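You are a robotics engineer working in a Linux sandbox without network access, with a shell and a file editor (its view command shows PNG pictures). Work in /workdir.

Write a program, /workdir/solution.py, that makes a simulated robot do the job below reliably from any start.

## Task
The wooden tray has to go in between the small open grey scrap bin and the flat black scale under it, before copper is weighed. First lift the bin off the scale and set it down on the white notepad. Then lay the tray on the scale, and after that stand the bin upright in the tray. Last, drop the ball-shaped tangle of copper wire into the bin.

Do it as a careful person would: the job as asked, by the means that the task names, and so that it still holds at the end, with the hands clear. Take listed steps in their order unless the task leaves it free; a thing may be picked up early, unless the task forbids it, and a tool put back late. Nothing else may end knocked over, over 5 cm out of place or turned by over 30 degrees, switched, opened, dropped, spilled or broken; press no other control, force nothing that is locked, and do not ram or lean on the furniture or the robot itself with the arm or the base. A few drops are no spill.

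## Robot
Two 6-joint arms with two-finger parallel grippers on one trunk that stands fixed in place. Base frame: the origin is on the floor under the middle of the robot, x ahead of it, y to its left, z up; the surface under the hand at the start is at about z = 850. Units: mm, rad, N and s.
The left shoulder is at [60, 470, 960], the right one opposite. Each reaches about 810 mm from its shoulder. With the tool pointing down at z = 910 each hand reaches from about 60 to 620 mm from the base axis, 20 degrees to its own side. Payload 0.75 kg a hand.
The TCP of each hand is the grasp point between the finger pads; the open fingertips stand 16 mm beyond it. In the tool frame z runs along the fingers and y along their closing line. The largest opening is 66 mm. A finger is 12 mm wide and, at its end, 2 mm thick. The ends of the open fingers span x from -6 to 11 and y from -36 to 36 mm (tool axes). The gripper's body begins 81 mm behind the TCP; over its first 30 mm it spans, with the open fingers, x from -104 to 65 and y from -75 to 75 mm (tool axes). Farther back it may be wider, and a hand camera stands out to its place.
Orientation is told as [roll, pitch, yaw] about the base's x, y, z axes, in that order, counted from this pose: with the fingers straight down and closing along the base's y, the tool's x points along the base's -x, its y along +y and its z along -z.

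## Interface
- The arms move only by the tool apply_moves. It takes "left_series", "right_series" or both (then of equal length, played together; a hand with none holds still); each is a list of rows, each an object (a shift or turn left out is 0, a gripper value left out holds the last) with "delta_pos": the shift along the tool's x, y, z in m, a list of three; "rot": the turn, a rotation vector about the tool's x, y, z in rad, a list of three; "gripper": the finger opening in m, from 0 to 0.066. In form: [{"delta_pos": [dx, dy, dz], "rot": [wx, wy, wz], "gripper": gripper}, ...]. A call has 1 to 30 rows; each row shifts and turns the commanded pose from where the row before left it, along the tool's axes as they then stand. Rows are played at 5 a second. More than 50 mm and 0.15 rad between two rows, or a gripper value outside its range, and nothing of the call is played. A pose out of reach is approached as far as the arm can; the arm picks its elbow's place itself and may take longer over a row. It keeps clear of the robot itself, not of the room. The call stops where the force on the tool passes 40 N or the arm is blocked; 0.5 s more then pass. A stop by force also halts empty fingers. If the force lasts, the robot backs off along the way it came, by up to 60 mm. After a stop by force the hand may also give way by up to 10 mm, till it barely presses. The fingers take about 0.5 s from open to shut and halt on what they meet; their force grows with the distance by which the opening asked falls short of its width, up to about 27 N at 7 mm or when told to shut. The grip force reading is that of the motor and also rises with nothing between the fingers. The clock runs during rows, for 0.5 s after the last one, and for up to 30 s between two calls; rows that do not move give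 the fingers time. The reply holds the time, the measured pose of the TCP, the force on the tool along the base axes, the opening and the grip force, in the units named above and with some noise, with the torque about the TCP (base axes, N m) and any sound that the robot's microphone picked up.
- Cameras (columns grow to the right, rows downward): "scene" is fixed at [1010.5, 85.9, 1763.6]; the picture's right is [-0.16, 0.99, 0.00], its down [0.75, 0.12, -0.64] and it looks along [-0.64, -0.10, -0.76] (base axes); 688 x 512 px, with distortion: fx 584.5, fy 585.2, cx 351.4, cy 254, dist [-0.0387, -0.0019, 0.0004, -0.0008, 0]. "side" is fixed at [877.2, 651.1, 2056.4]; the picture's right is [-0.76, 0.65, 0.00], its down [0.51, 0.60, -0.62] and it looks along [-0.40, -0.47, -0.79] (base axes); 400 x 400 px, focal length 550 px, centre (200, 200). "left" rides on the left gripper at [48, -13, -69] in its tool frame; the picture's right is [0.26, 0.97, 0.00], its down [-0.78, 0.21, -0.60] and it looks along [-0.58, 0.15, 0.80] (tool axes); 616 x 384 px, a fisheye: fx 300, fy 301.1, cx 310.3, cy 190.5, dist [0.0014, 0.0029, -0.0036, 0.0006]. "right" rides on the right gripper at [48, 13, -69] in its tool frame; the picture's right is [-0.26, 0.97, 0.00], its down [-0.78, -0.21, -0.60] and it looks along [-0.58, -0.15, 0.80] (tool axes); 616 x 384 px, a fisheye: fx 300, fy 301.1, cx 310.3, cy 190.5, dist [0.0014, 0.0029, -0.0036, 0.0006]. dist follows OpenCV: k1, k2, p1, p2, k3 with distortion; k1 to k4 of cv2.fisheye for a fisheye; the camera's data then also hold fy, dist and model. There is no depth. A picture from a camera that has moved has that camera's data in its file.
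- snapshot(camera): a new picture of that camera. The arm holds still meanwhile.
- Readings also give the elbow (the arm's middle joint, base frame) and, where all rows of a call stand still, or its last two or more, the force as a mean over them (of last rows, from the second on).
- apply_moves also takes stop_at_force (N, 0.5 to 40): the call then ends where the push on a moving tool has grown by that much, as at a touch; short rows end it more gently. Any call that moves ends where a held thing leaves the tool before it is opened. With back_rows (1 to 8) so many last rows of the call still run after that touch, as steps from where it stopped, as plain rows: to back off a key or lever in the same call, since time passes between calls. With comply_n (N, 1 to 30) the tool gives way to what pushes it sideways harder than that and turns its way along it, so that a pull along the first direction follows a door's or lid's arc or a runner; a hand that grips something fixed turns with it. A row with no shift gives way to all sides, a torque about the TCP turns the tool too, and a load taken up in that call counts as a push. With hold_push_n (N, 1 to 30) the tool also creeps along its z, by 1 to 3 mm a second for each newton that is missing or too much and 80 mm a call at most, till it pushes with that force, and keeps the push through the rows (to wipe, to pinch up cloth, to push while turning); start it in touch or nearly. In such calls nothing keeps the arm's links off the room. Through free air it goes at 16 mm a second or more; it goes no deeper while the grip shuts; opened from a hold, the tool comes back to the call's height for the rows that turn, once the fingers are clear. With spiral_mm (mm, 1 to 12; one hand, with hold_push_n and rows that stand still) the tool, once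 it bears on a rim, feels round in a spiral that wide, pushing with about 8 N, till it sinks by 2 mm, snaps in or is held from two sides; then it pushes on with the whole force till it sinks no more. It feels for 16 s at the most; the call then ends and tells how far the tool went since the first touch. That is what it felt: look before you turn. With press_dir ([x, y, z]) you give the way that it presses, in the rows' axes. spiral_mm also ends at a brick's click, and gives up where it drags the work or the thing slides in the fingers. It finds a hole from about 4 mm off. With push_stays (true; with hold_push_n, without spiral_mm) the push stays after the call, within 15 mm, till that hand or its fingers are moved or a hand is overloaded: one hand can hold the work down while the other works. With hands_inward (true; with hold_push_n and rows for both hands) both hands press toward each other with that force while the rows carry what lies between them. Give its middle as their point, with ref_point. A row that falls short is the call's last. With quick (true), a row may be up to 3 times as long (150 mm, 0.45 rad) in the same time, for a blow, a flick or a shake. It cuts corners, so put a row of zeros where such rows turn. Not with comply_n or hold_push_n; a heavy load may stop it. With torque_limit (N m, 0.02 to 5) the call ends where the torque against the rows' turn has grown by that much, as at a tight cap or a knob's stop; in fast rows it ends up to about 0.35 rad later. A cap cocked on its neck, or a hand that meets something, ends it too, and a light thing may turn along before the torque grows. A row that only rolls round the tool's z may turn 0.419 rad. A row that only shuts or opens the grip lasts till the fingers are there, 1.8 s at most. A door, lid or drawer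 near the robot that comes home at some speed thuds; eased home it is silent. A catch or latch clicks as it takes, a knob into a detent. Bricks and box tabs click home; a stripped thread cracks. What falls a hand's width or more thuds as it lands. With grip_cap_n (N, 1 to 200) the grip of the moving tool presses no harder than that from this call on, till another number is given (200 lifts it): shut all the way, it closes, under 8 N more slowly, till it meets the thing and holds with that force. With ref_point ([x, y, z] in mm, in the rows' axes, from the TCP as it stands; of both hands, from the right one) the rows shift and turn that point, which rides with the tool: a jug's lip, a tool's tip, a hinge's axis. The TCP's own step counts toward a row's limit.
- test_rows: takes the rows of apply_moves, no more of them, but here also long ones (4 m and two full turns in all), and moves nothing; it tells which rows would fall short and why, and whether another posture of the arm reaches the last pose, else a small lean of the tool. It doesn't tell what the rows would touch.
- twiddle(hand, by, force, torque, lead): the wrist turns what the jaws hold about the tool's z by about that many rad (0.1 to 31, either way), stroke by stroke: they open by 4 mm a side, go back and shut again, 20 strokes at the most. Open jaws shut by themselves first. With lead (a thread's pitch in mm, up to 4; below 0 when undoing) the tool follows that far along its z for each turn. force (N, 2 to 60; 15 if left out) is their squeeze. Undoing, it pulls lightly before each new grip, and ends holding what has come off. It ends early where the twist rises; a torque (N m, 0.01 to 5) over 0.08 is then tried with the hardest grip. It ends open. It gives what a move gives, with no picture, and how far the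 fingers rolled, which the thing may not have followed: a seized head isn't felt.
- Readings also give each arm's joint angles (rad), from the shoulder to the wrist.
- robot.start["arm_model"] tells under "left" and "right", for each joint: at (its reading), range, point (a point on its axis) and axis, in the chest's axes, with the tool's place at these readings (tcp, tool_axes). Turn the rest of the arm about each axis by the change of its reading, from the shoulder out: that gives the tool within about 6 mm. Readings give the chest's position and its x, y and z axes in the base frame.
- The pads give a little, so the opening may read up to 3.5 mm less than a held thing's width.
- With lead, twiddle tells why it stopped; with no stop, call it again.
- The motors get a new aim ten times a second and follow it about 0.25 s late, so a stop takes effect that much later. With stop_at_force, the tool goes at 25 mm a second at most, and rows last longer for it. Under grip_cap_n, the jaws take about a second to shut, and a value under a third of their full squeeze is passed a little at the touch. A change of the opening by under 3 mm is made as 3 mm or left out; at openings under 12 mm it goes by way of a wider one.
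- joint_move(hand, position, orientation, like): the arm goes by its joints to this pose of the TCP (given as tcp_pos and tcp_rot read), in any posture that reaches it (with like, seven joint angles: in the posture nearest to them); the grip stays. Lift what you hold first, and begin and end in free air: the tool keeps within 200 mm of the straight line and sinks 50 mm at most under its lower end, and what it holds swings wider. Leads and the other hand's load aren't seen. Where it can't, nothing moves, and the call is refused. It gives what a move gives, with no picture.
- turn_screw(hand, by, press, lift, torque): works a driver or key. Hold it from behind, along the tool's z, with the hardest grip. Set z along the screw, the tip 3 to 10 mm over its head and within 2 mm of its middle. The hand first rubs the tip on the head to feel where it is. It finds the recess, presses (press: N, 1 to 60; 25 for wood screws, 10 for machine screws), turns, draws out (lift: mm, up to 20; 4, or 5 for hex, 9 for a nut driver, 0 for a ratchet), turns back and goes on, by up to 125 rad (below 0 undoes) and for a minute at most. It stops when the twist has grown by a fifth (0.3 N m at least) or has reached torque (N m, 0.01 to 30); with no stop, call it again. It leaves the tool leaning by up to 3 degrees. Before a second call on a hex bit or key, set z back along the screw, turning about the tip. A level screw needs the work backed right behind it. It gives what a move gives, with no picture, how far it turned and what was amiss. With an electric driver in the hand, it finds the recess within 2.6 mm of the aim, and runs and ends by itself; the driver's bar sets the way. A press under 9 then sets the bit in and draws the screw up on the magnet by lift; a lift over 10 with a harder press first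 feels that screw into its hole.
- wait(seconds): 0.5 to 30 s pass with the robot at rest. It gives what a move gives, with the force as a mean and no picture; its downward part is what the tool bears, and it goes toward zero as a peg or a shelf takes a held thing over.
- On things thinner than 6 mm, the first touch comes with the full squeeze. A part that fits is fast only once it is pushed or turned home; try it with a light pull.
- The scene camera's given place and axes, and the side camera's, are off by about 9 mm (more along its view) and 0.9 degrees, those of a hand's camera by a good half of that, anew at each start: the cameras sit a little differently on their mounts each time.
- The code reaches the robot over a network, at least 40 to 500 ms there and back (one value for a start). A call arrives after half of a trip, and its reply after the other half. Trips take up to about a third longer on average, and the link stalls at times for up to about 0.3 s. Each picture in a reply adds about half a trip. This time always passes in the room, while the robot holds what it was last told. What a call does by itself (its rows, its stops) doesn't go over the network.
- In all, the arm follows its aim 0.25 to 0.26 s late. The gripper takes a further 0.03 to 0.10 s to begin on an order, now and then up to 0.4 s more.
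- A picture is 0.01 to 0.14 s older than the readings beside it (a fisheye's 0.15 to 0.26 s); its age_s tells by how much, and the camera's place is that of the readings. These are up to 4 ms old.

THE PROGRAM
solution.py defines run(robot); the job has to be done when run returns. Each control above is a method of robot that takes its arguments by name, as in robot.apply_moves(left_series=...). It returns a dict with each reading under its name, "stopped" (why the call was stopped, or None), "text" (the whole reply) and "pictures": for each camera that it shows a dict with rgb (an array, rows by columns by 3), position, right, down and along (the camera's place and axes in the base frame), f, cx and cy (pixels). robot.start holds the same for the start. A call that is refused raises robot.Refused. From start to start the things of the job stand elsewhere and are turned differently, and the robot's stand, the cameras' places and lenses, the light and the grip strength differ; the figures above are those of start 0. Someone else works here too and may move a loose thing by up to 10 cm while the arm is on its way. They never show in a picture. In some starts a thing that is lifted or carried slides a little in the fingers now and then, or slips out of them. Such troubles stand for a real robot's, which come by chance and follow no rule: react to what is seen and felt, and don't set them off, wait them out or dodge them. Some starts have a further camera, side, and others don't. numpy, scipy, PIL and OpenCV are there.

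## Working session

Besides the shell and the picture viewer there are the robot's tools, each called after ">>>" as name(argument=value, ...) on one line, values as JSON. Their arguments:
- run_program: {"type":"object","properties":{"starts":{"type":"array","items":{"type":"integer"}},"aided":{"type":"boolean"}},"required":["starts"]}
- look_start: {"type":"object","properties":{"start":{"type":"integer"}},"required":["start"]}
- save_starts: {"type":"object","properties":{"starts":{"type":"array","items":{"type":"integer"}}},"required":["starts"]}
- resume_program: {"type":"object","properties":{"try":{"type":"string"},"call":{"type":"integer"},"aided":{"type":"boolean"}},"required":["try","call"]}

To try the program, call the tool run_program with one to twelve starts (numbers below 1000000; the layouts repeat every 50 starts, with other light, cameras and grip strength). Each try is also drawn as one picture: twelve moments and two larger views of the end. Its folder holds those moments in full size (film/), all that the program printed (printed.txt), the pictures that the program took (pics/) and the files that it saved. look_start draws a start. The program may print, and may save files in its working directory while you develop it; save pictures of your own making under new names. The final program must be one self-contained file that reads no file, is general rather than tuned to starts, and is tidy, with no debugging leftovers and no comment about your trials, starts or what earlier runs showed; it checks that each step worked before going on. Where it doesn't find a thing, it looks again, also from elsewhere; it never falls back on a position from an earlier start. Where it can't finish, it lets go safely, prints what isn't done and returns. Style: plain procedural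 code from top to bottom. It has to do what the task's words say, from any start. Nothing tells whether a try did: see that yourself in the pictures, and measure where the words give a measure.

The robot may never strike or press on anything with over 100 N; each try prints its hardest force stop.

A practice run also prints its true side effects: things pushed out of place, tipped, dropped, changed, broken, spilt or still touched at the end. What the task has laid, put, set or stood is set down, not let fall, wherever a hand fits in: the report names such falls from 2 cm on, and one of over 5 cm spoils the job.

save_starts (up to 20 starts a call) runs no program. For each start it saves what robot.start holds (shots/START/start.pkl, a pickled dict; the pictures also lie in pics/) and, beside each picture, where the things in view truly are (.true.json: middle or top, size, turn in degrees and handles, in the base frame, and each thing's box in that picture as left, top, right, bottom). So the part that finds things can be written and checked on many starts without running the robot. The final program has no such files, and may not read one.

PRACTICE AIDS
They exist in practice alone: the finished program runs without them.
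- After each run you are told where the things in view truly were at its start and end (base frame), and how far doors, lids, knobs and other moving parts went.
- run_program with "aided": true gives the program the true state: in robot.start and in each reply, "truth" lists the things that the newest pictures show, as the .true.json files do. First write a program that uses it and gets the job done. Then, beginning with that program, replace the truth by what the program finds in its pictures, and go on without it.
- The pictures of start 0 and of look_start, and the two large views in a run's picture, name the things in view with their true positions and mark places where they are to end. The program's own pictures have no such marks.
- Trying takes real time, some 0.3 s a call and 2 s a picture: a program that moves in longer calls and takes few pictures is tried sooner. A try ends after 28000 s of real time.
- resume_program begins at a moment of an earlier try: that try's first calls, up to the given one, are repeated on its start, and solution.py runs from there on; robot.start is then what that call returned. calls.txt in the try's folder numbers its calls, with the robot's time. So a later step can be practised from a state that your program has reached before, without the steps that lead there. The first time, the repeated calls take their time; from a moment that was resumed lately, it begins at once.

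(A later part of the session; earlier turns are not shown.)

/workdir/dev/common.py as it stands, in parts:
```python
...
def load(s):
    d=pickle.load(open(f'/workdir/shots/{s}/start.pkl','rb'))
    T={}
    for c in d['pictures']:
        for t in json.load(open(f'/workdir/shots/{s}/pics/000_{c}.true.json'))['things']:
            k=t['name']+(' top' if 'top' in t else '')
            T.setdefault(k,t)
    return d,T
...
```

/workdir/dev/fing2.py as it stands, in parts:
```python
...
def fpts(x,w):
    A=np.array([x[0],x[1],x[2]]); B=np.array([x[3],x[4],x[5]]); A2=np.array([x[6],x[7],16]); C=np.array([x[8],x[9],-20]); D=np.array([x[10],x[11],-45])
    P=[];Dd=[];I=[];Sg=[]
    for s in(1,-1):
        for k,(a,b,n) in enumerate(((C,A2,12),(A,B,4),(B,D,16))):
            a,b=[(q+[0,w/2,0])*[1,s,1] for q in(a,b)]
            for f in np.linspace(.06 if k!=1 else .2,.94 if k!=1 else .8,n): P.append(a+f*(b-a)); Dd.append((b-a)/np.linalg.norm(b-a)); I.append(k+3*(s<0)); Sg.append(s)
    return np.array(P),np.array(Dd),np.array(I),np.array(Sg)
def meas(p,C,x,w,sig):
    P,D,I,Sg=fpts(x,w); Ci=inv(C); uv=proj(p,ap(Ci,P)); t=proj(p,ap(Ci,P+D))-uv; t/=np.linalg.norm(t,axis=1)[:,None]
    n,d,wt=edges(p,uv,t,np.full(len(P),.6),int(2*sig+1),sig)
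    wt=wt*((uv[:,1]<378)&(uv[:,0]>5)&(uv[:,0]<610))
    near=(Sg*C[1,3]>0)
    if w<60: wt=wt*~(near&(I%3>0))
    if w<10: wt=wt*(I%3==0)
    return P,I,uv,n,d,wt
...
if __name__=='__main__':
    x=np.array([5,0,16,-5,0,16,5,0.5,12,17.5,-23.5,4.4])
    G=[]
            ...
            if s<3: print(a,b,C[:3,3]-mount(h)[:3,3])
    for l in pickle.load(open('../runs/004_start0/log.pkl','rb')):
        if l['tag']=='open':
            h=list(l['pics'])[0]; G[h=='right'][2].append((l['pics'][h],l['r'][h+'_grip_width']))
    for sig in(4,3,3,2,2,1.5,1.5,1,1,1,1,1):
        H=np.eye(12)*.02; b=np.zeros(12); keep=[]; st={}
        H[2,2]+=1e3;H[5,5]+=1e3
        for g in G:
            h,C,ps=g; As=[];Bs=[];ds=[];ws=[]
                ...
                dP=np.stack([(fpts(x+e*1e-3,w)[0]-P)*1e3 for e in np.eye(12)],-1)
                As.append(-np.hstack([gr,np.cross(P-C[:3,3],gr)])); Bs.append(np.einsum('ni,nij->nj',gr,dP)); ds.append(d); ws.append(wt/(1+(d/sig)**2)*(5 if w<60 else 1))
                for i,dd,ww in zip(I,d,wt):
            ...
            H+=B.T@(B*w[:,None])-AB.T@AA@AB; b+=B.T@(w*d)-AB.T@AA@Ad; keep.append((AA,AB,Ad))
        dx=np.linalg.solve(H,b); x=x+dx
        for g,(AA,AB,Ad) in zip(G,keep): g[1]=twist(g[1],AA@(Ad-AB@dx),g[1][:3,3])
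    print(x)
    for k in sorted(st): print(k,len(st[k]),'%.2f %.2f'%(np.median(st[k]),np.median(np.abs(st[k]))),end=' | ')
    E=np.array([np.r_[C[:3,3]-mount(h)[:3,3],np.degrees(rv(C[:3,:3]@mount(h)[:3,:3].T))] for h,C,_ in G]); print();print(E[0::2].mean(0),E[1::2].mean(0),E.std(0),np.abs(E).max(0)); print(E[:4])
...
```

```bash
cd /workdir/dev; python3 - <<'E'
import re
s=open('fing2.py').read()
s=s.replace("A=np.array([x[0],x[1],x[2]]); B=np.array([x[3],x[4],x[5]]); A2=np.array([x[6],x[7],16])","A=np.array([x[0],x[1],x[2]]); B=np.array([x[3],x[4],x[2]]); A2=np.array([x[0],x[7],x[2]])")
s=s.replace("        H[2,2]+=1e3;H[5,5]+=1e3\n","")
s=s.replace("""    for l in pickle.load(open('../runs/004_start0/log.pkl','rb')):
        if l['tag']=='open':
            h=list(l['pics'])[0]; G[h=='right'][2].append((l['pics'][h],l['r'][h+'_grip_width']))""",
"""    for s in (0,1,2,3,4,5,8,16,18):
      for l in pickle.load(open('../runs/%s_start%d/log.pkl'%('006' if s else '004',s),'rb')):
        if l['tag']=='open':
            h=list(l['pics'])[0]; G[2*s+(h=='right')][2].append((l['pics'][h],l['r'][h+'_grip_width']))""")
s=s.replace("*(5 if w<60 else 1)","").replace("for sig in(4,3,3,2,2,1.5,1.5,1,1,1,1,1):","for it,sig in enumerate((3,3,2,2,2,2,1.5,1.5,1,1,1,1,1)):")
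s=s.replace("dx=np.linalg.solve(H,b); x=x+dx","dx=np.linalg.solve(H+np.eye(12)*(1e6 if it<1 else 1),b); x=x+dx; print(x)")
s=s.replace("x=np.array([5,0,16,-5,0,16,5,0.5,12,17.5,-23.5,4.4])","x=np.array([5,0,15,-5,0,16,5,0.5,12,17.5,-23.5,4.4])")
s=s.replace("    if w<10: wt=wt*(I%3==0)","    if w<30: wt=wt*(I%3==0)")
s=s.replace("print(k,len(st[k]),'%.2f %.2f'%(np.median(st[k]),np.median(np.abs(st[k]))),end=' | ')","k[0]=='left' and len(st[k])>30 and print(k[1:],'%.2f %.2f'%(np.median(st[k]),np.median(np.abs(st[k]))),end=' | ')")
open('fing2.py','w').write(s)
E
python3 fing2.py | tail -16
```

```text
[  7.36  -0.29  15.57  -2.44  -0.35  16.     5.     0.85  14.55  16.31 -23.83   5.46]
[  7.63  -0.29  15.6   -2.17  -0.35  16.     5.     0.85  14.83  16.32 -23.58   5.46]
[  7.86  -0.27  15.65  -1.95  -0.33  16.     5.     0.85  15.07  16.34 -23.42   5.51]
[  8.04  -0.26  15.69  -1.77  -0.32  16.     5.     0.85  15.26  16.34 -23.27   5.52]
[  8.19  -0.22  15.77  -1.62  -0.29  16.     5.     0.88  15.46  16.33 -23.23   5.6 ]
[  8.31  -0.22  15.84  -1.5   -0.28  16.     5.     0.89  15.6   16.33 -23.18   5.63]
[  8.4   -0.21  15.89  -1.41  -0.28  16.     5.     0.89  15.71  16.33 -23.11   5.64]
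[  8.47  -0.21  15.91  -1.33  -0.28  16.     5.     0.9   15.79  16.32 -23.05   5.65]
[  8.53  -0.21  15.93  -1.27  -0.28  16.     5.     0.89  15.85  16.33 -22.99   5.65]
[  8.53  -0.21  15.93  -1.27  -0.28  16.     5.     0.89  15.85  16.33 -22.99   5.65]
(0, 0) -1.39 1.39 | (0, 20) 0.02 0.06 | (0, 35) -0.06 0.08 | (0, 50) -0.05 0.09 | (0, 66) -0.03 0.07 | (1, 35) 0.01 0.09 | (1, 50) 0.10 0.11 | (1, 66) 0.07 0.11 | (2, 35) -0.22 0.23 | (2, 50) -0.12 0.13 | (2, 66) -0.01 0.07 | (3, 0) 0.48 0.49 | (3, 20) -1.06 1.10 | (3, 35) -0.58 0.58 | (3, 50) -0.23 0.24 | (3, 66) 0.02 0.11 | (4, 66) 0.03 0.12 | (5, 66) -0.04 0.15 | 
[-0.08  0.05 -0.36 -0.19  0.   -0.14] [-0.47  0.03  0.09 -0.01  0.02  0.04] [4.29 3.14 4.86 0.29 0.29 0.36] [10.56  7.5  13.21  0.83  0.74  1.05]
[[ 6.03  3.07 -4.27 -0.13 -0.51 -0.18]
 [ 3.19 -5.11  2.56  0.26  0.22 -0.11]
 [ 6.36 -0.04 -7.78 -0.5  -0.07 -0.26]
 [ 4.17  5.91 -1.54  0.54  0.12 -0.22]]
```

```bash
cd /workdir; ls; ls dev runs; wc -l dev/*.py solution.py; cat dev/common.py dev/mot.py
```

```text
dev
pics
runs
shots
solution.py
start0
dev:
__pycache__
a.jpg
b.jpg
cams.pkl
common.py
dims.py
fing.py
fing2.py
m0.jpg
m1.jpg
m2.jpg
m3.jpg
mot.py
mounts.pkl
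vis0.py

runs:
003_start0
004_start0
005_start0
006_start1
006_start16
006_start18
006_start2
006_start3
006_start4
006_start5
006_start8
   33 dev/common.py
   32 dev/dims.py
   22 dev/fing.py
   63 dev/fing2.py
   58 dev/mot.py
  113 dev/vis0.py
   27 solution.py
  348 total
import pickle, json, os, numpy as np, cv2
def load(s):
    d=pickle.load(open(f'/workdir/shots/{s}/start.pkl','rb'))
    T={}
    for c in d['pictures']:
        for t in json.load(open(f'/workdir/shots/{s}/pics/000_{c}.true.json'))['things']:
            k=t['name']+(' top' if 'top' in t else '')
            T.setdefault(k,t)
    return d,T
from scipy.spatial.transform import Rotation as Rot
R0=np.diag([-1.,1,-1])
def rz(a): 
    c,s=np.cos(a),np.sin(a); return np.array([[c,-s,0],[s,c,0],[0,0,1.]])
def T_(R,p):
    T=np.eye(4); T[:3,:3]=R; T[:3,3]=p; return T
def campose(p):
    R=np.column_stack([p['right'],p['down'],p['along']]); U,_,V=np.linalg.svd(R)
    return T_(U@V,p['position'])
def tcp(r,h): return T_(Rot.from_euler('xyz',r[h+'_tcp_rot']).as_matrix()@R0,r[h+'_tcp_pos'])
def ap(T,P): return np.asarray(P,float)@T[:3,:3].T+T[:3,3]
def proj(p,Q):
    x,y,z=Q[...,0],Q[...,1],Q[...,2]; k=p.get('dist',np.zeros(5))
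    if p.get('model')=='fisheye':
        r=np.hypot(x,y)+1e-9; t=np.arctan2(r,z); t2=t*t
        s=t*(1+t2*(k[0]+t2*(k[1]+t2*(k[2]+t2*k[3]))))/r; u,v=x*s,y*s
    else:
        x,y=x/z,y/z; r2=x*x+y*y; s=1+r2*(k[0]+r2*(k[1]+r2*k[4]))
        u=x*s+2*k[2]*x*y+k[3]*(r2+2*x*x); v=y*s+k[2]*(r2+2*y*y)+2*k[3]*x*y
    return np.stack([p['f']*u+p['cx'],p.get('fy',p['f'])*v+p['cy']],-1)
def rect(p,C,z,x0,x1,y0,y1,res=1.):
    X,Y=np.meshgrid(np.arange(x0,x1,res),np.arange(y0,y1,res),indexing='ij')
    uv=proj(p,ap(np.linalg.inv(C),np.stack([X,Y,X*0+z],-1))).astype(np.float32)
    return cv2.remap(p['rgb'],uv[...,0],uv[...,1],cv2.INTER_CUBIC)
import numpy as np, pickle
from scipy.spatial.transform import Rotation as Rot
from common import *
UP=np.array([0,0,1.])
SH={'left':np.array([60,470,960.]),'right':np.array([60,-470,960.])}
S={'log':[]}
def unit(v): return np.asarray(v,float)/np.linalg.norm(v)
def rv(R): return Rot.from_matrix(R).as_rotvec()
def ex(w): return Rot.from_rotvec(w).as_matrix()
def tool(p,yaw=0.,lean=0.,side=0.):
    return T_(rz(yaw)@ex([side,0,0])@ex([0,-lean,0])@R0,p)
def arm(h,T):
    w=T[:3,3]-200*T[:3,2]-SH[h]; d=np.linalg.norm(w)
    if d>605: return d,9.
    el=np.arctan2(w[2],np.hypot(w[0],w[1]))-np.arccos((300**2+d*d-306**2)/(2*300*d))
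    f=np.append(unit(w[:2])*np.cos(el),np.sin(el))
    return d,np.arccos(f@T[:3,2])
def init(robot):
    S['robot']=robot; S['r']=robot.start; S['cmd']={h:tcp(robot.start,h) for h in SH}
def truth(name,top=False):
    for t in S['r']['truth']:
        if t['name']==name and ('top' in t)==top: return t
def show(tag,h,goal=None):
    r=S['r']; M=tcp(r,h); C=S['cmd'][h]
    s=f"{tag} t={r['t']} {r[h+'_tcp_pos']} m-cmd {np.round(M[:3,3]-C[:3,3],1)} {np.round(np.degrees(rv(M[:3,:3]@C[:3,:3].T)),1)}"
    if goal is not None: s+=f" err {np.round(M[:3,3]-goal[:3,3],1)} {np.round(np.degrees(rv(M[:3,:3]@goal[:3,:3].T)),1)}"
    extra=[l for l in r['text'].split('\n') if not l.startswith(('left','right','t:','chest'))]
    print(s,'F',r[h+'_force'],'g',r[h+'_grip_width'],r[h+'_finger_force'],r['stopped'] or '',extra or '')
def go(h,T,step=20.,grip=None,**kw):
    C=S['cmd'][h]; w=rv(C[:3,:3].T@T[:3,:3]); d=T[:3,3]-C[:3,3]
    n=int(max(1,np.ceil(np.linalg.norm(d)/step),np.ceil(np.linalg.norm(w)/(step*0.004))))
    rows=[dict(delta_pos=list(map(float,(C[:3,:3]@ex(w*i/n)).T@d/n/1000)),rot=list(map(float,w/n))) for i in range(n)]
    if grip is not None: rows[0]['gripper']=grip/1000
    for i in range(0,n,30):
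        S['r']=S['robot'].apply_moves(**{h+'_series':rows[i:i+30]},**kw)
        if S['r']['stopped']: S['cmd'][h]=tcp(S['r'],h); return False
    S['cmd'][h]=T.copy(); return True
def servo(h,T,n=4,tag='servo',step=20.):
    for i in range(n):
        M=tcp(S['r'],h); C=S['cmd'][h]
        go(h,T_(T[:3,:3]@M[:3,:3].T@C[:3,:3],C[:3,3]+T[:3,3]-M[:3,3]),step); show(tag,h,T)
        if np.linalg.norm(tcp(S['r'],h)[:3,3]-T[:3,3])<1: break
def grip(h,w,**kw):
    S['r']=S['robot'].apply_moves(**{h+'_series':[dict(gripper=w/1000),{},{},{}]},**kw); show('grip',h)
def snap(tag,*cams):
    pics={}; tr={}
    for c in cams:
        r=S['robot'].snapshot(camera=c); pics.update(r['pictures'])
        for t in r.get('truth',[]): tr[t['name']+(' top' if 'top' in t else '')]=t
    S['truth']=tr
    S['log'].append(dict(tag=tag,r={k:v for k,v in S['r'].items() if k!='pictures'},pics=pics,truth=tr,cmd=dict(S['cmd'])))
    pickle.dump(S['log'],open('log.pkl','wb'))
    print('  snap',tag,[(k[:8],t['centre'],t['yaw'],t['tilt']) for k,t in tr.items() if k in('parts bin','wooden tray','tangled copper wad')])
def sh(T,d): return T_(T[:3,:3],T[:3,3]+d)
def lean_for(h,ps,yaw,dmax=590):
    for l in np.radians(np.arange(0,75,2.5)):
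        if all(arm(h,tool(p,yaw,l))[0]<dmax and arm(h,tool(p,yaw,l))[1]<2.1 for p in ps): return l
    return l
```

```bash
cd /workdir; cat dev/vis0.py; cat dev/fing2.py; cat solution.py
```

```text
from common import *
from scipy.ndimage import gaussian_filter1d
def ex(w): return Rot.from_rotvec(w).as_matrix()
def rv(R): return Rot.from_matrix(R).as_rotvec()
inv=np.linalg.inv
def ring(a,b,z): return np.array([[a,b,z],[-a,b,z],[-a,-b,z],[a,-b,z]],float)
def sides(r): return [(r[i],r[(i+1)%4]) for i in range(4)]
def walls(t,b): return [(t[i],t[(i+1)%4],b[(i+1)%4],b[i]) for i in range(4)]
def model(edges,quads,step=12.,trim=4.):
    P=[];D=[];I=[]
    for k,e in enumerate(edges):
        a,b=np.array(e[0],float),np.array(e[1],float); L=np.linalg.norm(b-a); d=(b-a)/L
        t=e[2] if len(e)>2 else trim
        n=max(1,int(round((L-2*t)/step)))
        for s in t+(np.arange(n)+.5)*(L-2*t)/n: P.append(a+s*d); D.append(d); I.append(k)
    q=np.array(quads,float)
    return dict(P=np.array(P),D=np.array(D),I=np.array(I),tri=np.concatenate([q[:,[0,1,2]],q[:,[0,2,3]]]))
def bin_model(p=None):
    a,b,H,a0,b0,w,hf,po,l0,l1,lw=p if p is not None else BINP
    top,bot,inn=ring(a,b,H),ring(a0,b0,0),ring(a-w,b-w,H)
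    fx=lambda z:a0+(a-a0)*z/H
    E=[e+(8,) for e in sides(top)[:3]+sides(inn)[:3]+sides(bot)]
    E+=[([fx(hf),s*po,hf],[a,s*po,H]) for s in(1,-1)]+[([fx(hf),-po,hf],[fx(hf),po,hf])]
    lab=[[fx(l0)+1,-lw,l0],[fx(l0)+1,lw,l0],[fx(l1)+1,lw,l1],[fx(l1)+1,-lw,l1]]
    E+=[e+(2,) for e in sides(lab)]
    Q=walls(top,bot)[:3]+[bot,[bot[3],bot[0],[fx(hf),b,hf],[fx(hf),-b,hf]]]
    Q+=[[[fx(hf),s*po,hf],[a,s*po,H],[a,s*b,H],[fx(hf),s*b,hf]] for s in(1,-1)]
    return model(E,Q)
BINP=[117.5,73,125,114,70,3,65,61,28,54,52]
def tray_model(p=None):
    a,b,H,w,fl=p if p is not None else (130,100,30,12,8)
    t,o,i,f=ring(a,b,H),ring(a,b,0),ring(a-w,b-w,H),ring(a-w,b-w,fl)
    return model(sides(t)+sides(o)+sides(i)+sides(f),walls(t,o)+walls(t,i)+walls(i,f)+[f])
def pad_model(p=None):
    a,b,H,s=p if p is not None else (105,74,8,85)
    t,o=ring(a,b,H),ring(a,b,0)
    return model(sides(t)+[([s,-b,H],[s,b,H])],walls(t,o)+[t])
def scale_model(p=None):
    a,b,H,h0=p if p is not None else (110,85,18,3)
    t,o=ring(a,b,H),ring(a,b,h0)
    return model([e+(20,) for e in sides(t)+sides(o)],walls(t,o)+[t])
def hidden(eye,P,tri,tol=3.):
    d=eye-P; L=np.linalg.norm(d,axis=1); d=d/L[:,None]
    e1,e2=tri[:,1]-tri[:,0],tri[:,2]-tri[:,0]; s=eye-tri[:,0]
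    n=np.cross(e1,e2); den=d@n.T; den[np.abs(den)<1e-9]=1e-9
    t=(s*n).sum(1)/den; u=(d@np.cross(s,e2).T)/den; v=(d@np.cross(e1,s).T)/den
    return ((u>=0)&(v>=0)&(u+v<=1)&(t>0)&(t<L[:,None]-tol)).any(1)
def truth_poses(T):
    out={}
    for k,n,off,z in(('bin','parts bin',-90,62.5),('tray','wooden tray',0,15),('pad','notepad',90,4),('scale','kitchen scale',90,9),('wad','tangled copper wad',90,0)):
        if n in T: out[k]=T_(rz(np.radians(T[n]['yaw']+off)),np.array(T[n]['centre'])-[0,0,z+(.5 if k=='bin' else 0)])
    return out
MOD=dict(bin=bin_model(),tray=tray_model(),pad=pad_model(),scale=scale_model())
def samples(pic,C,poses,names,M=MOD):
    tri=np.concatenate([ap(poses[k],M[k]['tri']) for k in poses if k in M])
    P=np.concatenate([ap(poses[k],M[k]['P']) for k in names]); D=np.concatenate([M[k]['D']@poses[k][:3,:3].T for k in names])
    K=np.concatenate([np.full(len(M[k]['P']),i) for i,k in enumerate(names)]); J=np.concatenate([np.arange(len(M[k]['P'])) for k in names])
    Ci=inv(C); uv=proj(pic,ap(Ci,P)); t=proj(pic,ap(Ci,P+D))-uv; ln=np.linalg.norm(t,axis=1); t/=ln[:,None]
    h,w=pic['rgb'].shape[:2]
    ok=~hidden(C[:3,3],P,tri)&(uv[:,0]>4)&(uv[:,1]>4)&(uv[:,0]<w-5)&(uv[:,1]<h-5)&(ap(Ci,P)[:,2]>0)
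    return P[ok],uv[ok],t[ok],ln[ok],K[ok],J[ok]
def feat(pic):
    if 'F' not in pic: pic['F']=np.log(pic['rgb'].astype(np.float32)+20)
    return pic['F']
def edges(pic,uv,t,ln,L,sig):
    n=np.stack([-t[:,1],t[:,0]],1); o=np.arange(-L-1,L+1.01,.5); al=np.linspace(-1,1,5)
    span=np.clip(ln*5,1,6)
    g=(uv[:,None,None]+o[None,:,None,None]*n[:,None,None]+(al[None,None,:,None]*span[:,None,None,None])*t[:,None,None]).astype(np.float32).reshape(len(uv),-1,2)
    pr=cv2.remap(feat(pic),g[...,0],g[...,1],cv2.INTER_CUBIC,borderMode=cv2.BORDER_REPLICATE).reshape(len(uv),len(o),5,3).mean(2)
    m=np.linalg.norm(gaussian_filter1d(pr,1.,axis=1,order=1),axis=2)*2/np.sqrt(3)
    a,b,c=m[:,:-2],m[:,1:-1],m[:,2:]
    off=o[1:-1]+.25*(a-c)/np.minimum(a-2*b+c,-1e-6)
    sc=np.where((b>a)&(b>=c)&(b>.012),b/(b+.04)*np.exp(-.5*(o[1:-1]/sig)**2),0)
    j=sc.argmax(1); i=np.arange(len(uv))
    return n,np.where(sc[i,j]>0,off[i,j],0),np.where(sc[i,j]>0,b[i,j]/(b[i,j]+.04),0)
def grad(pic,C,P,n):
    Ci=inv(C); uv=proj(pic,ap(Ci,P))
    return np.stack([((proj(pic,ap(Ci,P+e*.1))-uv)*n).sum(1)*10 for e in np.eye(3)],1)
def twist(T,x,c): 
    R=ex(x[3:]); return T_(R@T[:3,:3],R@(T[:3,3]-c)+c+x[:3])
def draw(pic,C,poses,names,z=2,M=MOD):
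    im=cv2.resize(pic['rgb'][:,:,::-1],None,fx=z,fy=z,interpolation=cv2.INTER_CUBIC)
    P,uv,t,ln,K,J=samples(pic,C,poses,names,M)
    for p,tt in zip((uv+.5)*z-.5,t):
        cv2.line(im,tuple(np.int32((p-tt*z)*16)),tuple(np.int32((p+tt*z)*16)),(0,255,0),1,cv2.LINE_AA,4)
    return im
def fitcam(pic,C,poses,names,sigs=(12,8,6,4,3,2,1.5,1,1),M=MOD,mask=None):
    for sig in sigs:
        P,uv,t,ln,K,J=samples(pic,C,poses,names,M)
        n,d,w=edges(pic,uv,t,ln,int(2*sig+1),sig)
        if mask is not None: w=w*mask[uv[:,1].astype(int),uv[:,0].astype(int)]
        g=grad(pic,C,P,n); A=-np.hstack([g,np.cross(P-C[:3,3],g)]); x=np.zeros(6)
        for it in range(5):
            ww=w/(1+((d-A@x)/(.5*sig))**2)
            x=np.linalg.solve(A.T@(A*ww[:,None])+np.diag([.01]*3+[1e3]*3)*sig,A.T@(ww*d))
        C=twist(C,x,C[:3,3])
    return C,np.mean(w*np.exp(-.5*(d-A@x)**2))
def coarse(pic,C,poses,names,rng,step,M=MOD,mask=None):
    P,uv,t,ln,K,J=samples(pic,C,poses,names,M); n=np.stack([-t[:,1],t[:,0]],1)
    F=cv2.GaussianBlur(feat(pic),(0,0),1.5); gx=cv2.Sobel(F,cv2.CV_32F,1,0)/8; gy=cv2.Sobel(F,cv2.CV_32F,0,1)/8
    xx,yy,xy=(gx*gx).mean(2),(gy*gy).mean(2),(gx*gy).mean(2); m=xx+yy+.02**2
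    O=np.dstack([(xx-yy)/m,2*xy/m])
    if mask is not None: O=O*mask[...,None]
    O=cv2.GaussianBlur(O,(0,0),1.5)
    e=np.stack([n[:,0]**2-n[:,1]**2,2*n[:,0]*n[:,1]],1); out=[]
    Q=ap(inv(C),P)
    for a in np.arange(-rng,rng+1e-9,step):
      for b in np.arange(-rng,rng+1e-9,step):
       for c in np.arange(-rng,rng+1e-9,step*4):
        R=ex([a,b,c]); u=proj(pic,Q@R).astype(np.float32)
        out.append(((cv2.remap(O,u[None,:,0],u[None,:,1],cv2.INTER_LINEAR)[0]*e).sum(1).mean(),a,b,c))
    out.sort(reverse=True)
    return C@T_(ex(out[0][1:]),[0,0,0])
from fing import *
def fpts(x,w):
    A=np.array([x[0],x[1],x[2]]); B=np.array([x[3],x[4],x[2]]); A2=np.array([x[0],x[7],x[2]]); C=np.array([x[8],x[9],-20]); D=np.array([x[10],x[11],-45])
    P=[];Dd=[];I=[];Sg=[]
    for s in(1,-1):
        for k,(a,b,n) in enumerate(((C,A2,12),(A,B,4),(B,D,16))):
            a,b=[(q+[0,w/2,0])*[1,s,1] for q in(a,b)]
            for f in np.linspace(.06 if k!=1 else .2,.94 if k!=1 else .8,n): P.append(a+f*(b-a)); Dd.append((b-a)/np.linalg.norm(b-a)); I.append(k+3*(s<0)); Sg.append(s)
    return np.array(P),np.array(Dd),np.array(I),np.array(Sg)
def meas(p,C,x,w,sig):
    P,D,I,Sg=fpts(x,w); Ci=inv(C); uv=proj(p,ap(Ci,P)); t=proj(p,ap(Ci,P+D))-uv; t/=np.linalg.norm(t,axis=1)[:,None]
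    n,d,wt=edges(p,uv,t,np.full(len(P),.6),int(2*sig+1),sig)
    wt=wt*((uv[:,1]<378)&(uv[:,0]>5)&(uv[:,0]<610))
    near=(Sg*C[1,3]>0)
    if w<60: wt=wt*~(near&(I%3>0))
    if w<30: wt=wt*(I%3==0)
    return P,I,uv,n,d,wt
def search(p,h,x):
    C=mount(h); P,D,I,Sg=fpts(x,66); Ci=inv(C); uv=proj(p,ap(Ci,P)); t=proj(p,ap(Ci,P+D))-uv; t/=np.linalg.norm(t,axis=1)[:,None]
    n=np.stack([-t[:,1],t[:,0]],1)*Sg[:,None]
    F=cv2.GaussianBlur(feat(p).mean(2),(0,0),2); G=np.dstack([cv2.Sobel(F,cv2.CV_32F,1,0),cv2.Sobel(F,cv2.CV_32F,0,1)])/8
    g=np.arange(-12,12.1,1.); O=np.stack(np.meshgrid(g,g,g),-1).reshape(-1,3)@C[:3,:3]
    u=proj(p,ap(Ci,P)[None]-O[:,None]).astype(np.float32)
    v=(cv2.remap(G,u[...,0],u[...,1],cv2.INTER_LINEAR)*n).sum(2); sc=np.tanh(v/.1).mean(1)
    C[:3,3]+=C[:3,:3]@O[sc.argmax()]; return C,sc.max(),sc.min()
PRI=np.array([1/9,1/9,1/9]+[1/.005**2]*3)*.1
if __name__=='__main__':
    x=np.array([5,0,15,-5,0,16,5,0.5,12,17.5,-23.5,4.4])
    G=[]
    for s in range(40):
        d,T=load(s)
        for h in('left','right'):
            p=d['pictures'][h]; C,a,b=search(p,h,x); G.append([h,C,[(p,66)]])
            if s<3: print(a,b,C[:3,3]-mount(h)[:3,3])
    for s in (0,1,2,3,4,5,8,16,18):
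      for l in pickle.load(open('../runs/%s_start%d/log.pkl'%('006' if s else '004',s),'rb')):
        if l['tag']=='open':
            h=list(l['pics'])[0]; G[2*s+(h=='right')][2].append((l['pics'][h],l['r'][h+'_grip_width']))
    for it,sig in enumerate((3,3,2,2,2,2,1.5,1.5,1,1,1,1,1)):
        H=np.eye(12)*.02; b=np.zeros(12); keep=[]; st={}
        for g in G:
            h,C,ps=g; As=[];Bs=[];ds=[];ws=[]
            for p,w in ps:
                P,I,uv,n,d,wt=meas(p,C,x,w,sig); gr=grad(p,C,P,n)
                dP=np.stack([(fpts(x+e*1e-3,w)[0]-P)*1e3 for e in np.eye(12)],-1)
                As.append(-np.hstack([gr,np.cross(P-C[:3,3],gr)])); Bs.append(np.einsum('ni,nij->nj',gr,dP)); ds.append(d); ws.append(wt/(1+(d/sig)**2))
                for i,dd,ww in zip(I,d,wt):
                    if ww>0: st.setdefault((h,int(i),round(w)),[]).append(dd)
            A,B,d,w=map(np.concatenate,(As,Bs,ds,ws)); e=np.r_[C[:3,3]-mount(h)[:3,3],rv(C[:3,:3]@mount(h)[:3,:3].T)]
            AA=inv(A.T@(A*w[:,None])+np.diag(PRI)); AB=A.T@(B*w[:,None]); Ad=A.T@(w*d)-PRI*e
            H+=B.T@(B*w[:,None])-AB.T@AA@AB; b+=B.T@(w*d)-AB.T@AA@Ad; keep.append((AA,AB,Ad))
        dx=np.linalg.solve(H+np.eye(12)*(1e6 if it<1 else 1),b); x=x+dx; print(x)
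        for g,(AA,AB,Ad) in zip(G,keep): g[1]=twist(g[1],AA@(Ad-AB@dx),g[1][:3,3])
    print(x)
    for k in sorted(st): k[0]=='left' and len(st[k])>30 and print(k[1:],'%.2f %.2f'%(np.median(st[k]),np.median(np.abs(st[k]))),end=' | ')
    E=np.array([np.r_[C[:3,3]-mount(h)[:3,3],np.degrees(rv(C[:3,:3]@mount(h)[:3,:3].T))] for h,C,_ in G]); print();print(E[0::2].mean(0),E[1::2].mean(0),E.std(0),np.abs(E).max(0)); print(E[:4])
    pickle.dump((x,{(i//2,g[0]):g[1] for i,g in enumerate(G)}),open('mounts.pkl','wb'))
    ims=[]
    for g,k in((G[0],0),(G[19],0),(G[0],2),(G[1],3)):
        p,w=g[2][k]; im=cv2.resize(p['rgb'][:,:,::-1],None,fx=1.5,fy=1.5,interpolation=cv2.INTER_CUBIC)
        for u in proj(p,ap(inv(g[1]),fpts(x,w)[0])): cv2.circle(im,tuple(np.int32((u*1.5+.25)*16)),20,(0,255,0),-1,cv2.LINE_AA,4)
        ims.append(im)
    cv2.imwrite('a.jpg',np.vstack([np.hstack(ims[:2]),np.hstack(ims[2:])]),[1,90])
import sys; sys.path.insert(0,'/workdir/dev')
from mot import *
def run(robot):
    init(robot); snap('start','scene','left','right')
    TT=S['truth']
    b=np.array(TT['parts bin']['centre']); n=np.array(TT['notepad']['centre']); t=np.array(TT['wooden tray']['centre']); ty=np.radians(TT['wooden tray']['yaw'])
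    w=np.array(TT['tangled copper wad']['centre'])
    def visit(h,p,yaw,lean=None,tag='pose'):
        l=lean_for(h,[p],yaw) if lean is None else lean
        go(h,tool(p,yaw,l),30); S['r']=robot.wait(seconds=.5); show(tag,h); snap(tag,h)
    h='right'
    visit(h,[300,-330,1130],0,0.2)
    for o in (50,35,20,0,66): grip(h,o); snap('open',h)
    visit(h,[b[0]-60,b[1]-130,1100],0)
    visit(h,[b[0]-5,b[1]-72,1050],0)
    visit(h,[n[0],n[1]-70,1050],0,0.2)
    visit(h,[n[0]-20,n[1]-90,980],0.5,0.2)
    visit(h,[280,-430,1100],0,0)
    h='left'
    visit(h,[300,300,1130],0,0.2)
    for o in (50,35,20,0,66): grip(h,o); snap('open',h)
    ty=(ty+np.pi/2+0.4)%np.pi-np.pi/2-0.4
    g=t+rz(ty)@[0,94,0]
    visit(h,[g[0],g[1],1040],ty); visit(h,[g[0],g[1],960],ty); visit(h,[g[0],g[1],1040],ty)
    visit(h,[b[0]-80,b[1]+190,1040],-0.7); visit(h,[b[0]-60,b[1]+170,960],-0.7,0.5)
    visit(h,[w[0]-90,w[1]+60,1040],-0.5,0.6)
    visit(h,[w[0]-50,w[1]+30,990],-0.5,None,'wad'); snap('wad','scene')
```

View /workdir/start0/pics/000_scene.png

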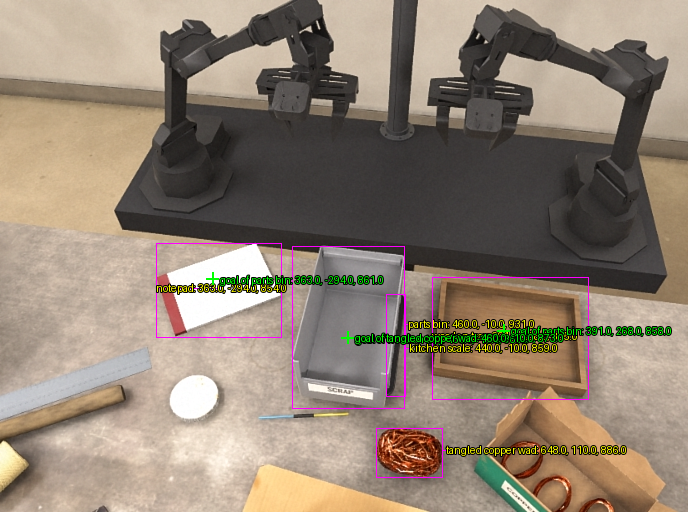

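```bash
cd /workdir; cat dev/fing.py dev/dims.py; python3 -c "
import pickle,sys
sys.path.insert(0,'dev')
from common import *
d,T=load(0)
print(d.keys()); print(d['arm_model']); print({k:v for k,v in d['pictures']['left'].items() if k!='rgb'}); print(d['text'])
for k,v in T.items(): print(k,v)
"; ls runs/006_start1 runs/006_start1/pics | head -60
```

```text
from vis0 import *
from scipy.optimize import least_squares
np.set_printoptions(precision=2,suppress=True,linewidth=160)
d,T=load(0); p=d['pictures']['right']
def mount(h):
    s=1 if h=='left' else -1
    R=np.array([[.2563*s,-.7757,-.5768],[.9666,.2055*s,.153*s],[0,-.5968,.8024]]); U,_,V=np.linalg.svd(R)
    return T_(U@V,[48,-13*s,-69])
if __name__=='__main__':
    pts=[('A2',-1,66,341,253),('A2',-1,40,394,238),('A2',-1,20,439,228),('A',1,66,640,184),('A',1,40,581,196),('B',-1,66,356,285),('B',-1,40,409,273),('B',-1,20,451,266),('B',1,66,640,226)]
    lns=[('C',-1,66,122,415),('C',-1,66,250,317),('C',-1,40,276,325),('C',-1,40,176,405),('C',-1,20,295,339),('C',-1,20,230,409),('C',-1,0,306,374),('D',-1,66,325,570),('D',-1,40,389,570),('D',-1,20,443,564),
     ('C',1,66,900,260),('C',1,40,856,285),('C',1,20,790,301),('C',1,0,706,326),('D',1,66,770,545),('D',1,40,694,570)]
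    def res(x):
        C=mount('right'); C[:3,3]+=x[:3]; Ci=inv(C)
        G=dict(A=np.array([x[3],0,16]),A2=np.array([x[3],x[4],16]),B=np.array([x[5],0,16]),C=np.array([x[6],x[7],-25]),D=np.array([x[8],x[9],-45]))
        f=lambda P,s,w:proj(p,ap(Ci,(P+[0,w/2,0])*[1,s,1]))
        r=[f(G[k],s,w)-(np.array([u,v])/1.5-.17) for k,s,w,u,v in pts]
        for k,s,w,u,v in lns:
            a=G['A2' if k=='C' else 'B']; L=f(a+np.linspace(0,1.6,800)[:,None]*(G[k]-a),s,w); q=np.array([u,v])/1.5-.17
            i=np.linalg.norm(L[:-1]-q,axis=1).argmin(); t=L[i+1]-L[i]; e=q-L[i]; r.append([(t[0]*e[1]-t[1]*e[0])/np.linalg.norm(t)])
        return np.concatenate(r+[x[:1]*.1])
    o=least_squares(res,[0,0,0,6,2,-6,14,15,-20,1.]); print(o.x,o.fun)
from vis0 import *
np.set_printoptions(precision=2,suppress=True,linewidth=160)
PAR=dict(bin=np.array([117,73,125,113,69,3,64,63,30,54,52.]),tray=np.array([130,100,30,12,8.]),pad=np.array([105,74,8,85.]),scale=np.array([110,85,18,8.]))
FN=dict(bin=bin_model,tray=tray_model,pad=pad_model,scale=scale_model); N=list(FN)
V=[]
for s in range(40):
    d,T=load(s); X=truth_poses(T)
    for c in('scene','side'):
        p=d['pictures'][c]; C=coarse(p,campose(p),X,N,.04,.006); C,q=fitcam(p,C,X,N,(4,3,2,1.5,1,1,1)); V.append([p,C,X,s,c,q])
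print(np.array([v[5] for v in V]))
idx=np.cumsum([0]+[len(PAR[k]) for k in N])
for it in range(8):
    M={k:FN[k](PAR[k]) for k in N}
    dP={k:np.stack([(FN[k](PAR[k]+e*1e-4)['P']-M[k]['P'])*1e4 for e in np.eye(len(PAR[k]))],-1) for k in N}
    H=np.eye(idx[-1])*.5; b=np.zeros(idx[-1]); st={}
    for v in V:
        p,C,X=v[:3]; C,q=fitcam(p,C,X,N,(1.5,1),M); v[1]=C
        P,uv,t,ln,K,J=samples(p,C,X,N,M); n,d,w=edges(p,uv,t,ln,4,1.5); g=grad(p,C,P,n)
        A=-np.hstack([g,np.cross(P-C[:3,3],g)]); B=np.zeros((len(P),idx[-1]))
        for i,k in enumerate(N):
            m=K==i; B[m,idx[i]:idx[i+1]]=np.einsum('ni,nij->nj',g[m]@X[k][:3,:3],dP[k][J[m]])
            for e,dd,ww in zip(M[k]['I'][J[m]],d[m],w[m]): st.setdefault((k,e),[]).append((dd,ww))
        w=w/(1+(d/.7)**2); AA=np.linalg.inv(A.T@(A*w[:,None])); AB=A.T@(B*w[:,None])
        H+=B.T@(B*w[:,None])-AB.T@AA@AB; b+=B.T@(w*d)-AB.T@AA@(A.T@(w*d))
    H[2,2]+=1e5; H[idx[1],idx[1]]+=1e5; H[idx[1]+2,idx[1]+2]+=1e5
    x=np.linalg.solve(H,b)
    for i,k in enumerate(N): PAR[k]+=x[idx[i]:idx[i+1]]
print(PAR)
for k in sorted(st):
    a=np.array(st[k]); print(k,len(a),'med %.2f mad %.2f w %.2f'%(np.median(a[:,0]),np.median(np.abs(a[:,0])),a[:,1].mean()))
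pickle.dump({(v[3],v[4]):v[1] for v in V},open('cams.pkl','wb'))
E=np.array([np.r_[v[1][:3,3]-v[0]['position'],np.degrees(rv(campose(v[0])[:3,:3].T@v[1][:3,:3]))] for v in V]); print(E.mean(0),E.std(0))
dict_keys(['stopped', 'text', 't', 'left_tcp_pos', 'left_tcp_rot', 'left_force', 'left_wrist_torque', 'left_grip_width', 'left_finger_force', 'left_joint angles', 'left_elbow', 'right_tcp_pos', 'right_tcp_rot', 'right_force', 'right_wrist_torque', 'right_grip_width', 'right_finger_force', 'right_joint angles', 'right_elbow', 'chest position', 'chest axes', 'pictures', 'arm_model'])
{'left': {'at': [1.03812, 0.19059, 0.0, 0.90495, -0.00017, 2.05774, 1.0376], 'range': [[-3.05433, 3.05433], [-1.81514, 1.22173], [0.0, 0.0], [0.03491, 3.10669], [-3.05433, 3.05433], [-1.8326, 2.19911], [-3.05433, 3.05433]], 'point': [[60.0, 470.0, -48.0], [60.0, 470.0, 0.0], [60.0, 470.0, 0.0], [118.6, 370.7, 283.3], [208.9, 217.5, 374.8], [254.0, 140.9, 420.6], [253.4, 142.0, 315.8]], 'axis': [[0.0, 0.0, -1.0], [0.8614, 0.5079, 0.0], [0.0, 0.0, 0.0], [0.8614, 0.5079, 0.0], [-0.4516, 0.7659, -0.4576], [0.8614, 0.5079, 0.0001], [0.0059, -0.0101, 0.9999]], 'slides': [False, False, False, False, False, False, False], 'tcp': [252.9, 142.9, 220.9], 'tool_axes': [[-1.0, -0.0004, 0.0051], [-0.0003, 0.9999, 0.0101], [-0.0051, 0.0101, -0.9999]]}, 'right': {'at': [1.0451, 0.37786, 0.0, 0.61645, 0.0, 2.15915, 1.04266], 'range': [[-3.05433, 3.05433], [-1.81514, 1.22173], [0.0, 0.0], [0.03491, 3.10669], [-3.05433, 3.05433], [-1.8326, 2.19911], [-3.05433, 3.05433]], 'point': [[60.0, -470.0, -48.1], [60.0, -470.0, 0.0], [60.0, -470.0, 0.0], [143.3, -326.4, 256.9], [227.5, -181.3, 365.9], [269.5, -108.8, 420.4], [268.9, -109.9, 315.6]], 'axis': [[0.0, 0.0, 1.0], [-0.865, 0.5018, 0.0], [0.0, 0.0, 0.0], [-0.865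, 0.5018, 0.0], [0.4207, 0.7252, 0.545], [-0.865, 0.5018, 0.0], [-0.006, -0.0103, -0.9999]], 'slides': [False, False, False, False, False, False, False], 'tcp': [268.4, -110.9, 220.6], 'tool_axes': [[-1.0, -0.0017, 0.0052], [-0.0017, 0.9999, -0.0103], [-0.0052, -0.0103, -0.9999]]}}
{'position': array([ 205.8,  130.1, 1250.3]), 'right': array([-0.2565,  0.9665,  0.011 ]), 'down': array([0.7787, 0.1999, 0.5948]), 'along': array([ 0.5726,  0.1611, -0.8038]), 'f': 300.0, 'cx': 310.3, 'cy': 190.5, 'fy': 301.1, 'dist': array([ 0.0014,  0.0029, -0.0036,  0.0006]), 'model': 'fisheye', 'age_s': 0.22}
t: 0.0
left_tcp_pos: [252.9, 143.0, 1180.9]
left_tcp_rot: [0.011, 0.005, 0.0]
left_force: [0.0, 0.6, -0.8]
left_wrist_torque: [-0.03, -0.03, -0.01]
left_grip_width: 66.0
left_finger_force: 0.0
left_joint angles: [1.038, 0.19, 0.0, 0.904, 0.0, 2.058, 1.038]
left_elbow: [118.0, 370.8, 1243.1]
right_tcp_pos: [268.4, -110.8, 1180.6]
right_tcp_rot: [-0.01, 0.005, 0.002]
right_force: [0.3, -0.9, -0.4]
right_wrist_torque: [0.09, -0.02, -0.02]
right_grip_width: 66.0
right_finger_force: 0.1
right_joint angles: [1.045, 0.379, 0.0, 0.616, 0.0, 2.159, 1.042]
right_elbow: [143.0, -326.2, 1217.0]
chest position: [-0.1, 0.0, 959.9]
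chest axes: [[1.0, 0.0004, 0.0], [-0.0004, 1.0, 0.0], [0.0, 0.0, 1.0]]
parts bin {'name': 'parts bin', 'centre': [460.0, -10.0, 931.0], 'size': [150.0, 235.0, 125.0], 'yaw': 90.0, 'tilt': 0, 'foot_top_z': [868.0, 994.0], 'handles': [[575.0, -10.0, 933.0]], 'box': [292, 246, 404, 408]}
notepad {'name': 'notepad', 'centre': [363.0, -294.0, 854.0], 'size': [148.0, 210.0, 8.0], 'yaw': -146.0, 'tilt': 0, 'foot_top_z': [850.0, 858.0], 'box': [156, 243, 281, 337]}
wooden tray {'name': 'wooden tray', 'centre': [391.0, 268.0, 865.0], 'size': [260.0, 200.0, 30.0], 'yaw': -91.0, 'tilt': 0, 'foot_top_z': [850.0, 880.0], 'box': [432, 277, 588, 399]}
kitchen scale pan top {'name': 'kitchen scale pan', 'top': [458.0, -10.0, 868.0], 'size': [146.0, 140.0], 'yaw': -90.0}
wooden tray top {'name': 'wooden tray', 'top': [391.0, 268.0, 858.0], 'size': [236.0, 176.0], 'yaw': -91.0}
tangled copper wad {'name': 'tangled copper wad', 'centre': [648.0, 110.0, 886.0], 'size': [61.0, 97.0, 72.0], 'yaw': -1.0, 'tilt': 0, 'foot_top_z': [850.0, 922.0], 'box': [376, 428, 442, 477]}
parts bin top {'name': 'parts bin', 'top': [460.0, -10.0, 873.0], 'size': [136.0, 221.0], 'yaw': 90.0}
kitchen scale {'name': 'kitchen scale', 'centre': [440.0, -10.0, 859.0], 'size': [170.0, 220.0, 18.0], 'yaw': -90.0, 'tilt': 0, 'foot_top_z': [850.0, 868.0], 'box': [386, 294, 405, 396]}
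runs/006_start1:
calls.txt
film
film.png
log.pkl
pics
printed.txt
solution.py

runs/006_start1/pics:
000_left.json
000_left.png
000_right.json
000_right.png
000_scene.json
000_scene.png
000_side.json
000_side.png
001_scene.json
001_scene.png
002_left.json
002_left.png
003_right.json
003_right.png
006_right.json
006_right.png
009_right.json
009_right.png
011_right.json
011_right.png
013_right.json
013_right.png
016_right.json
016_right.png
018_right.json
018_right.png
022_right.json
022_right.png
025_right.json
025_right.png
029_right.json
029_right.png
032_right.json
032_right.png
036_right.json
036_right.png
039_left.json
039_left.png
042_left.json
042_left.png
044_left.json
044_left.png
047_left.json
047_left.png
049_left.json
049_left.png
051_left.json
051_left.png
055_left.json
055_left.png
```

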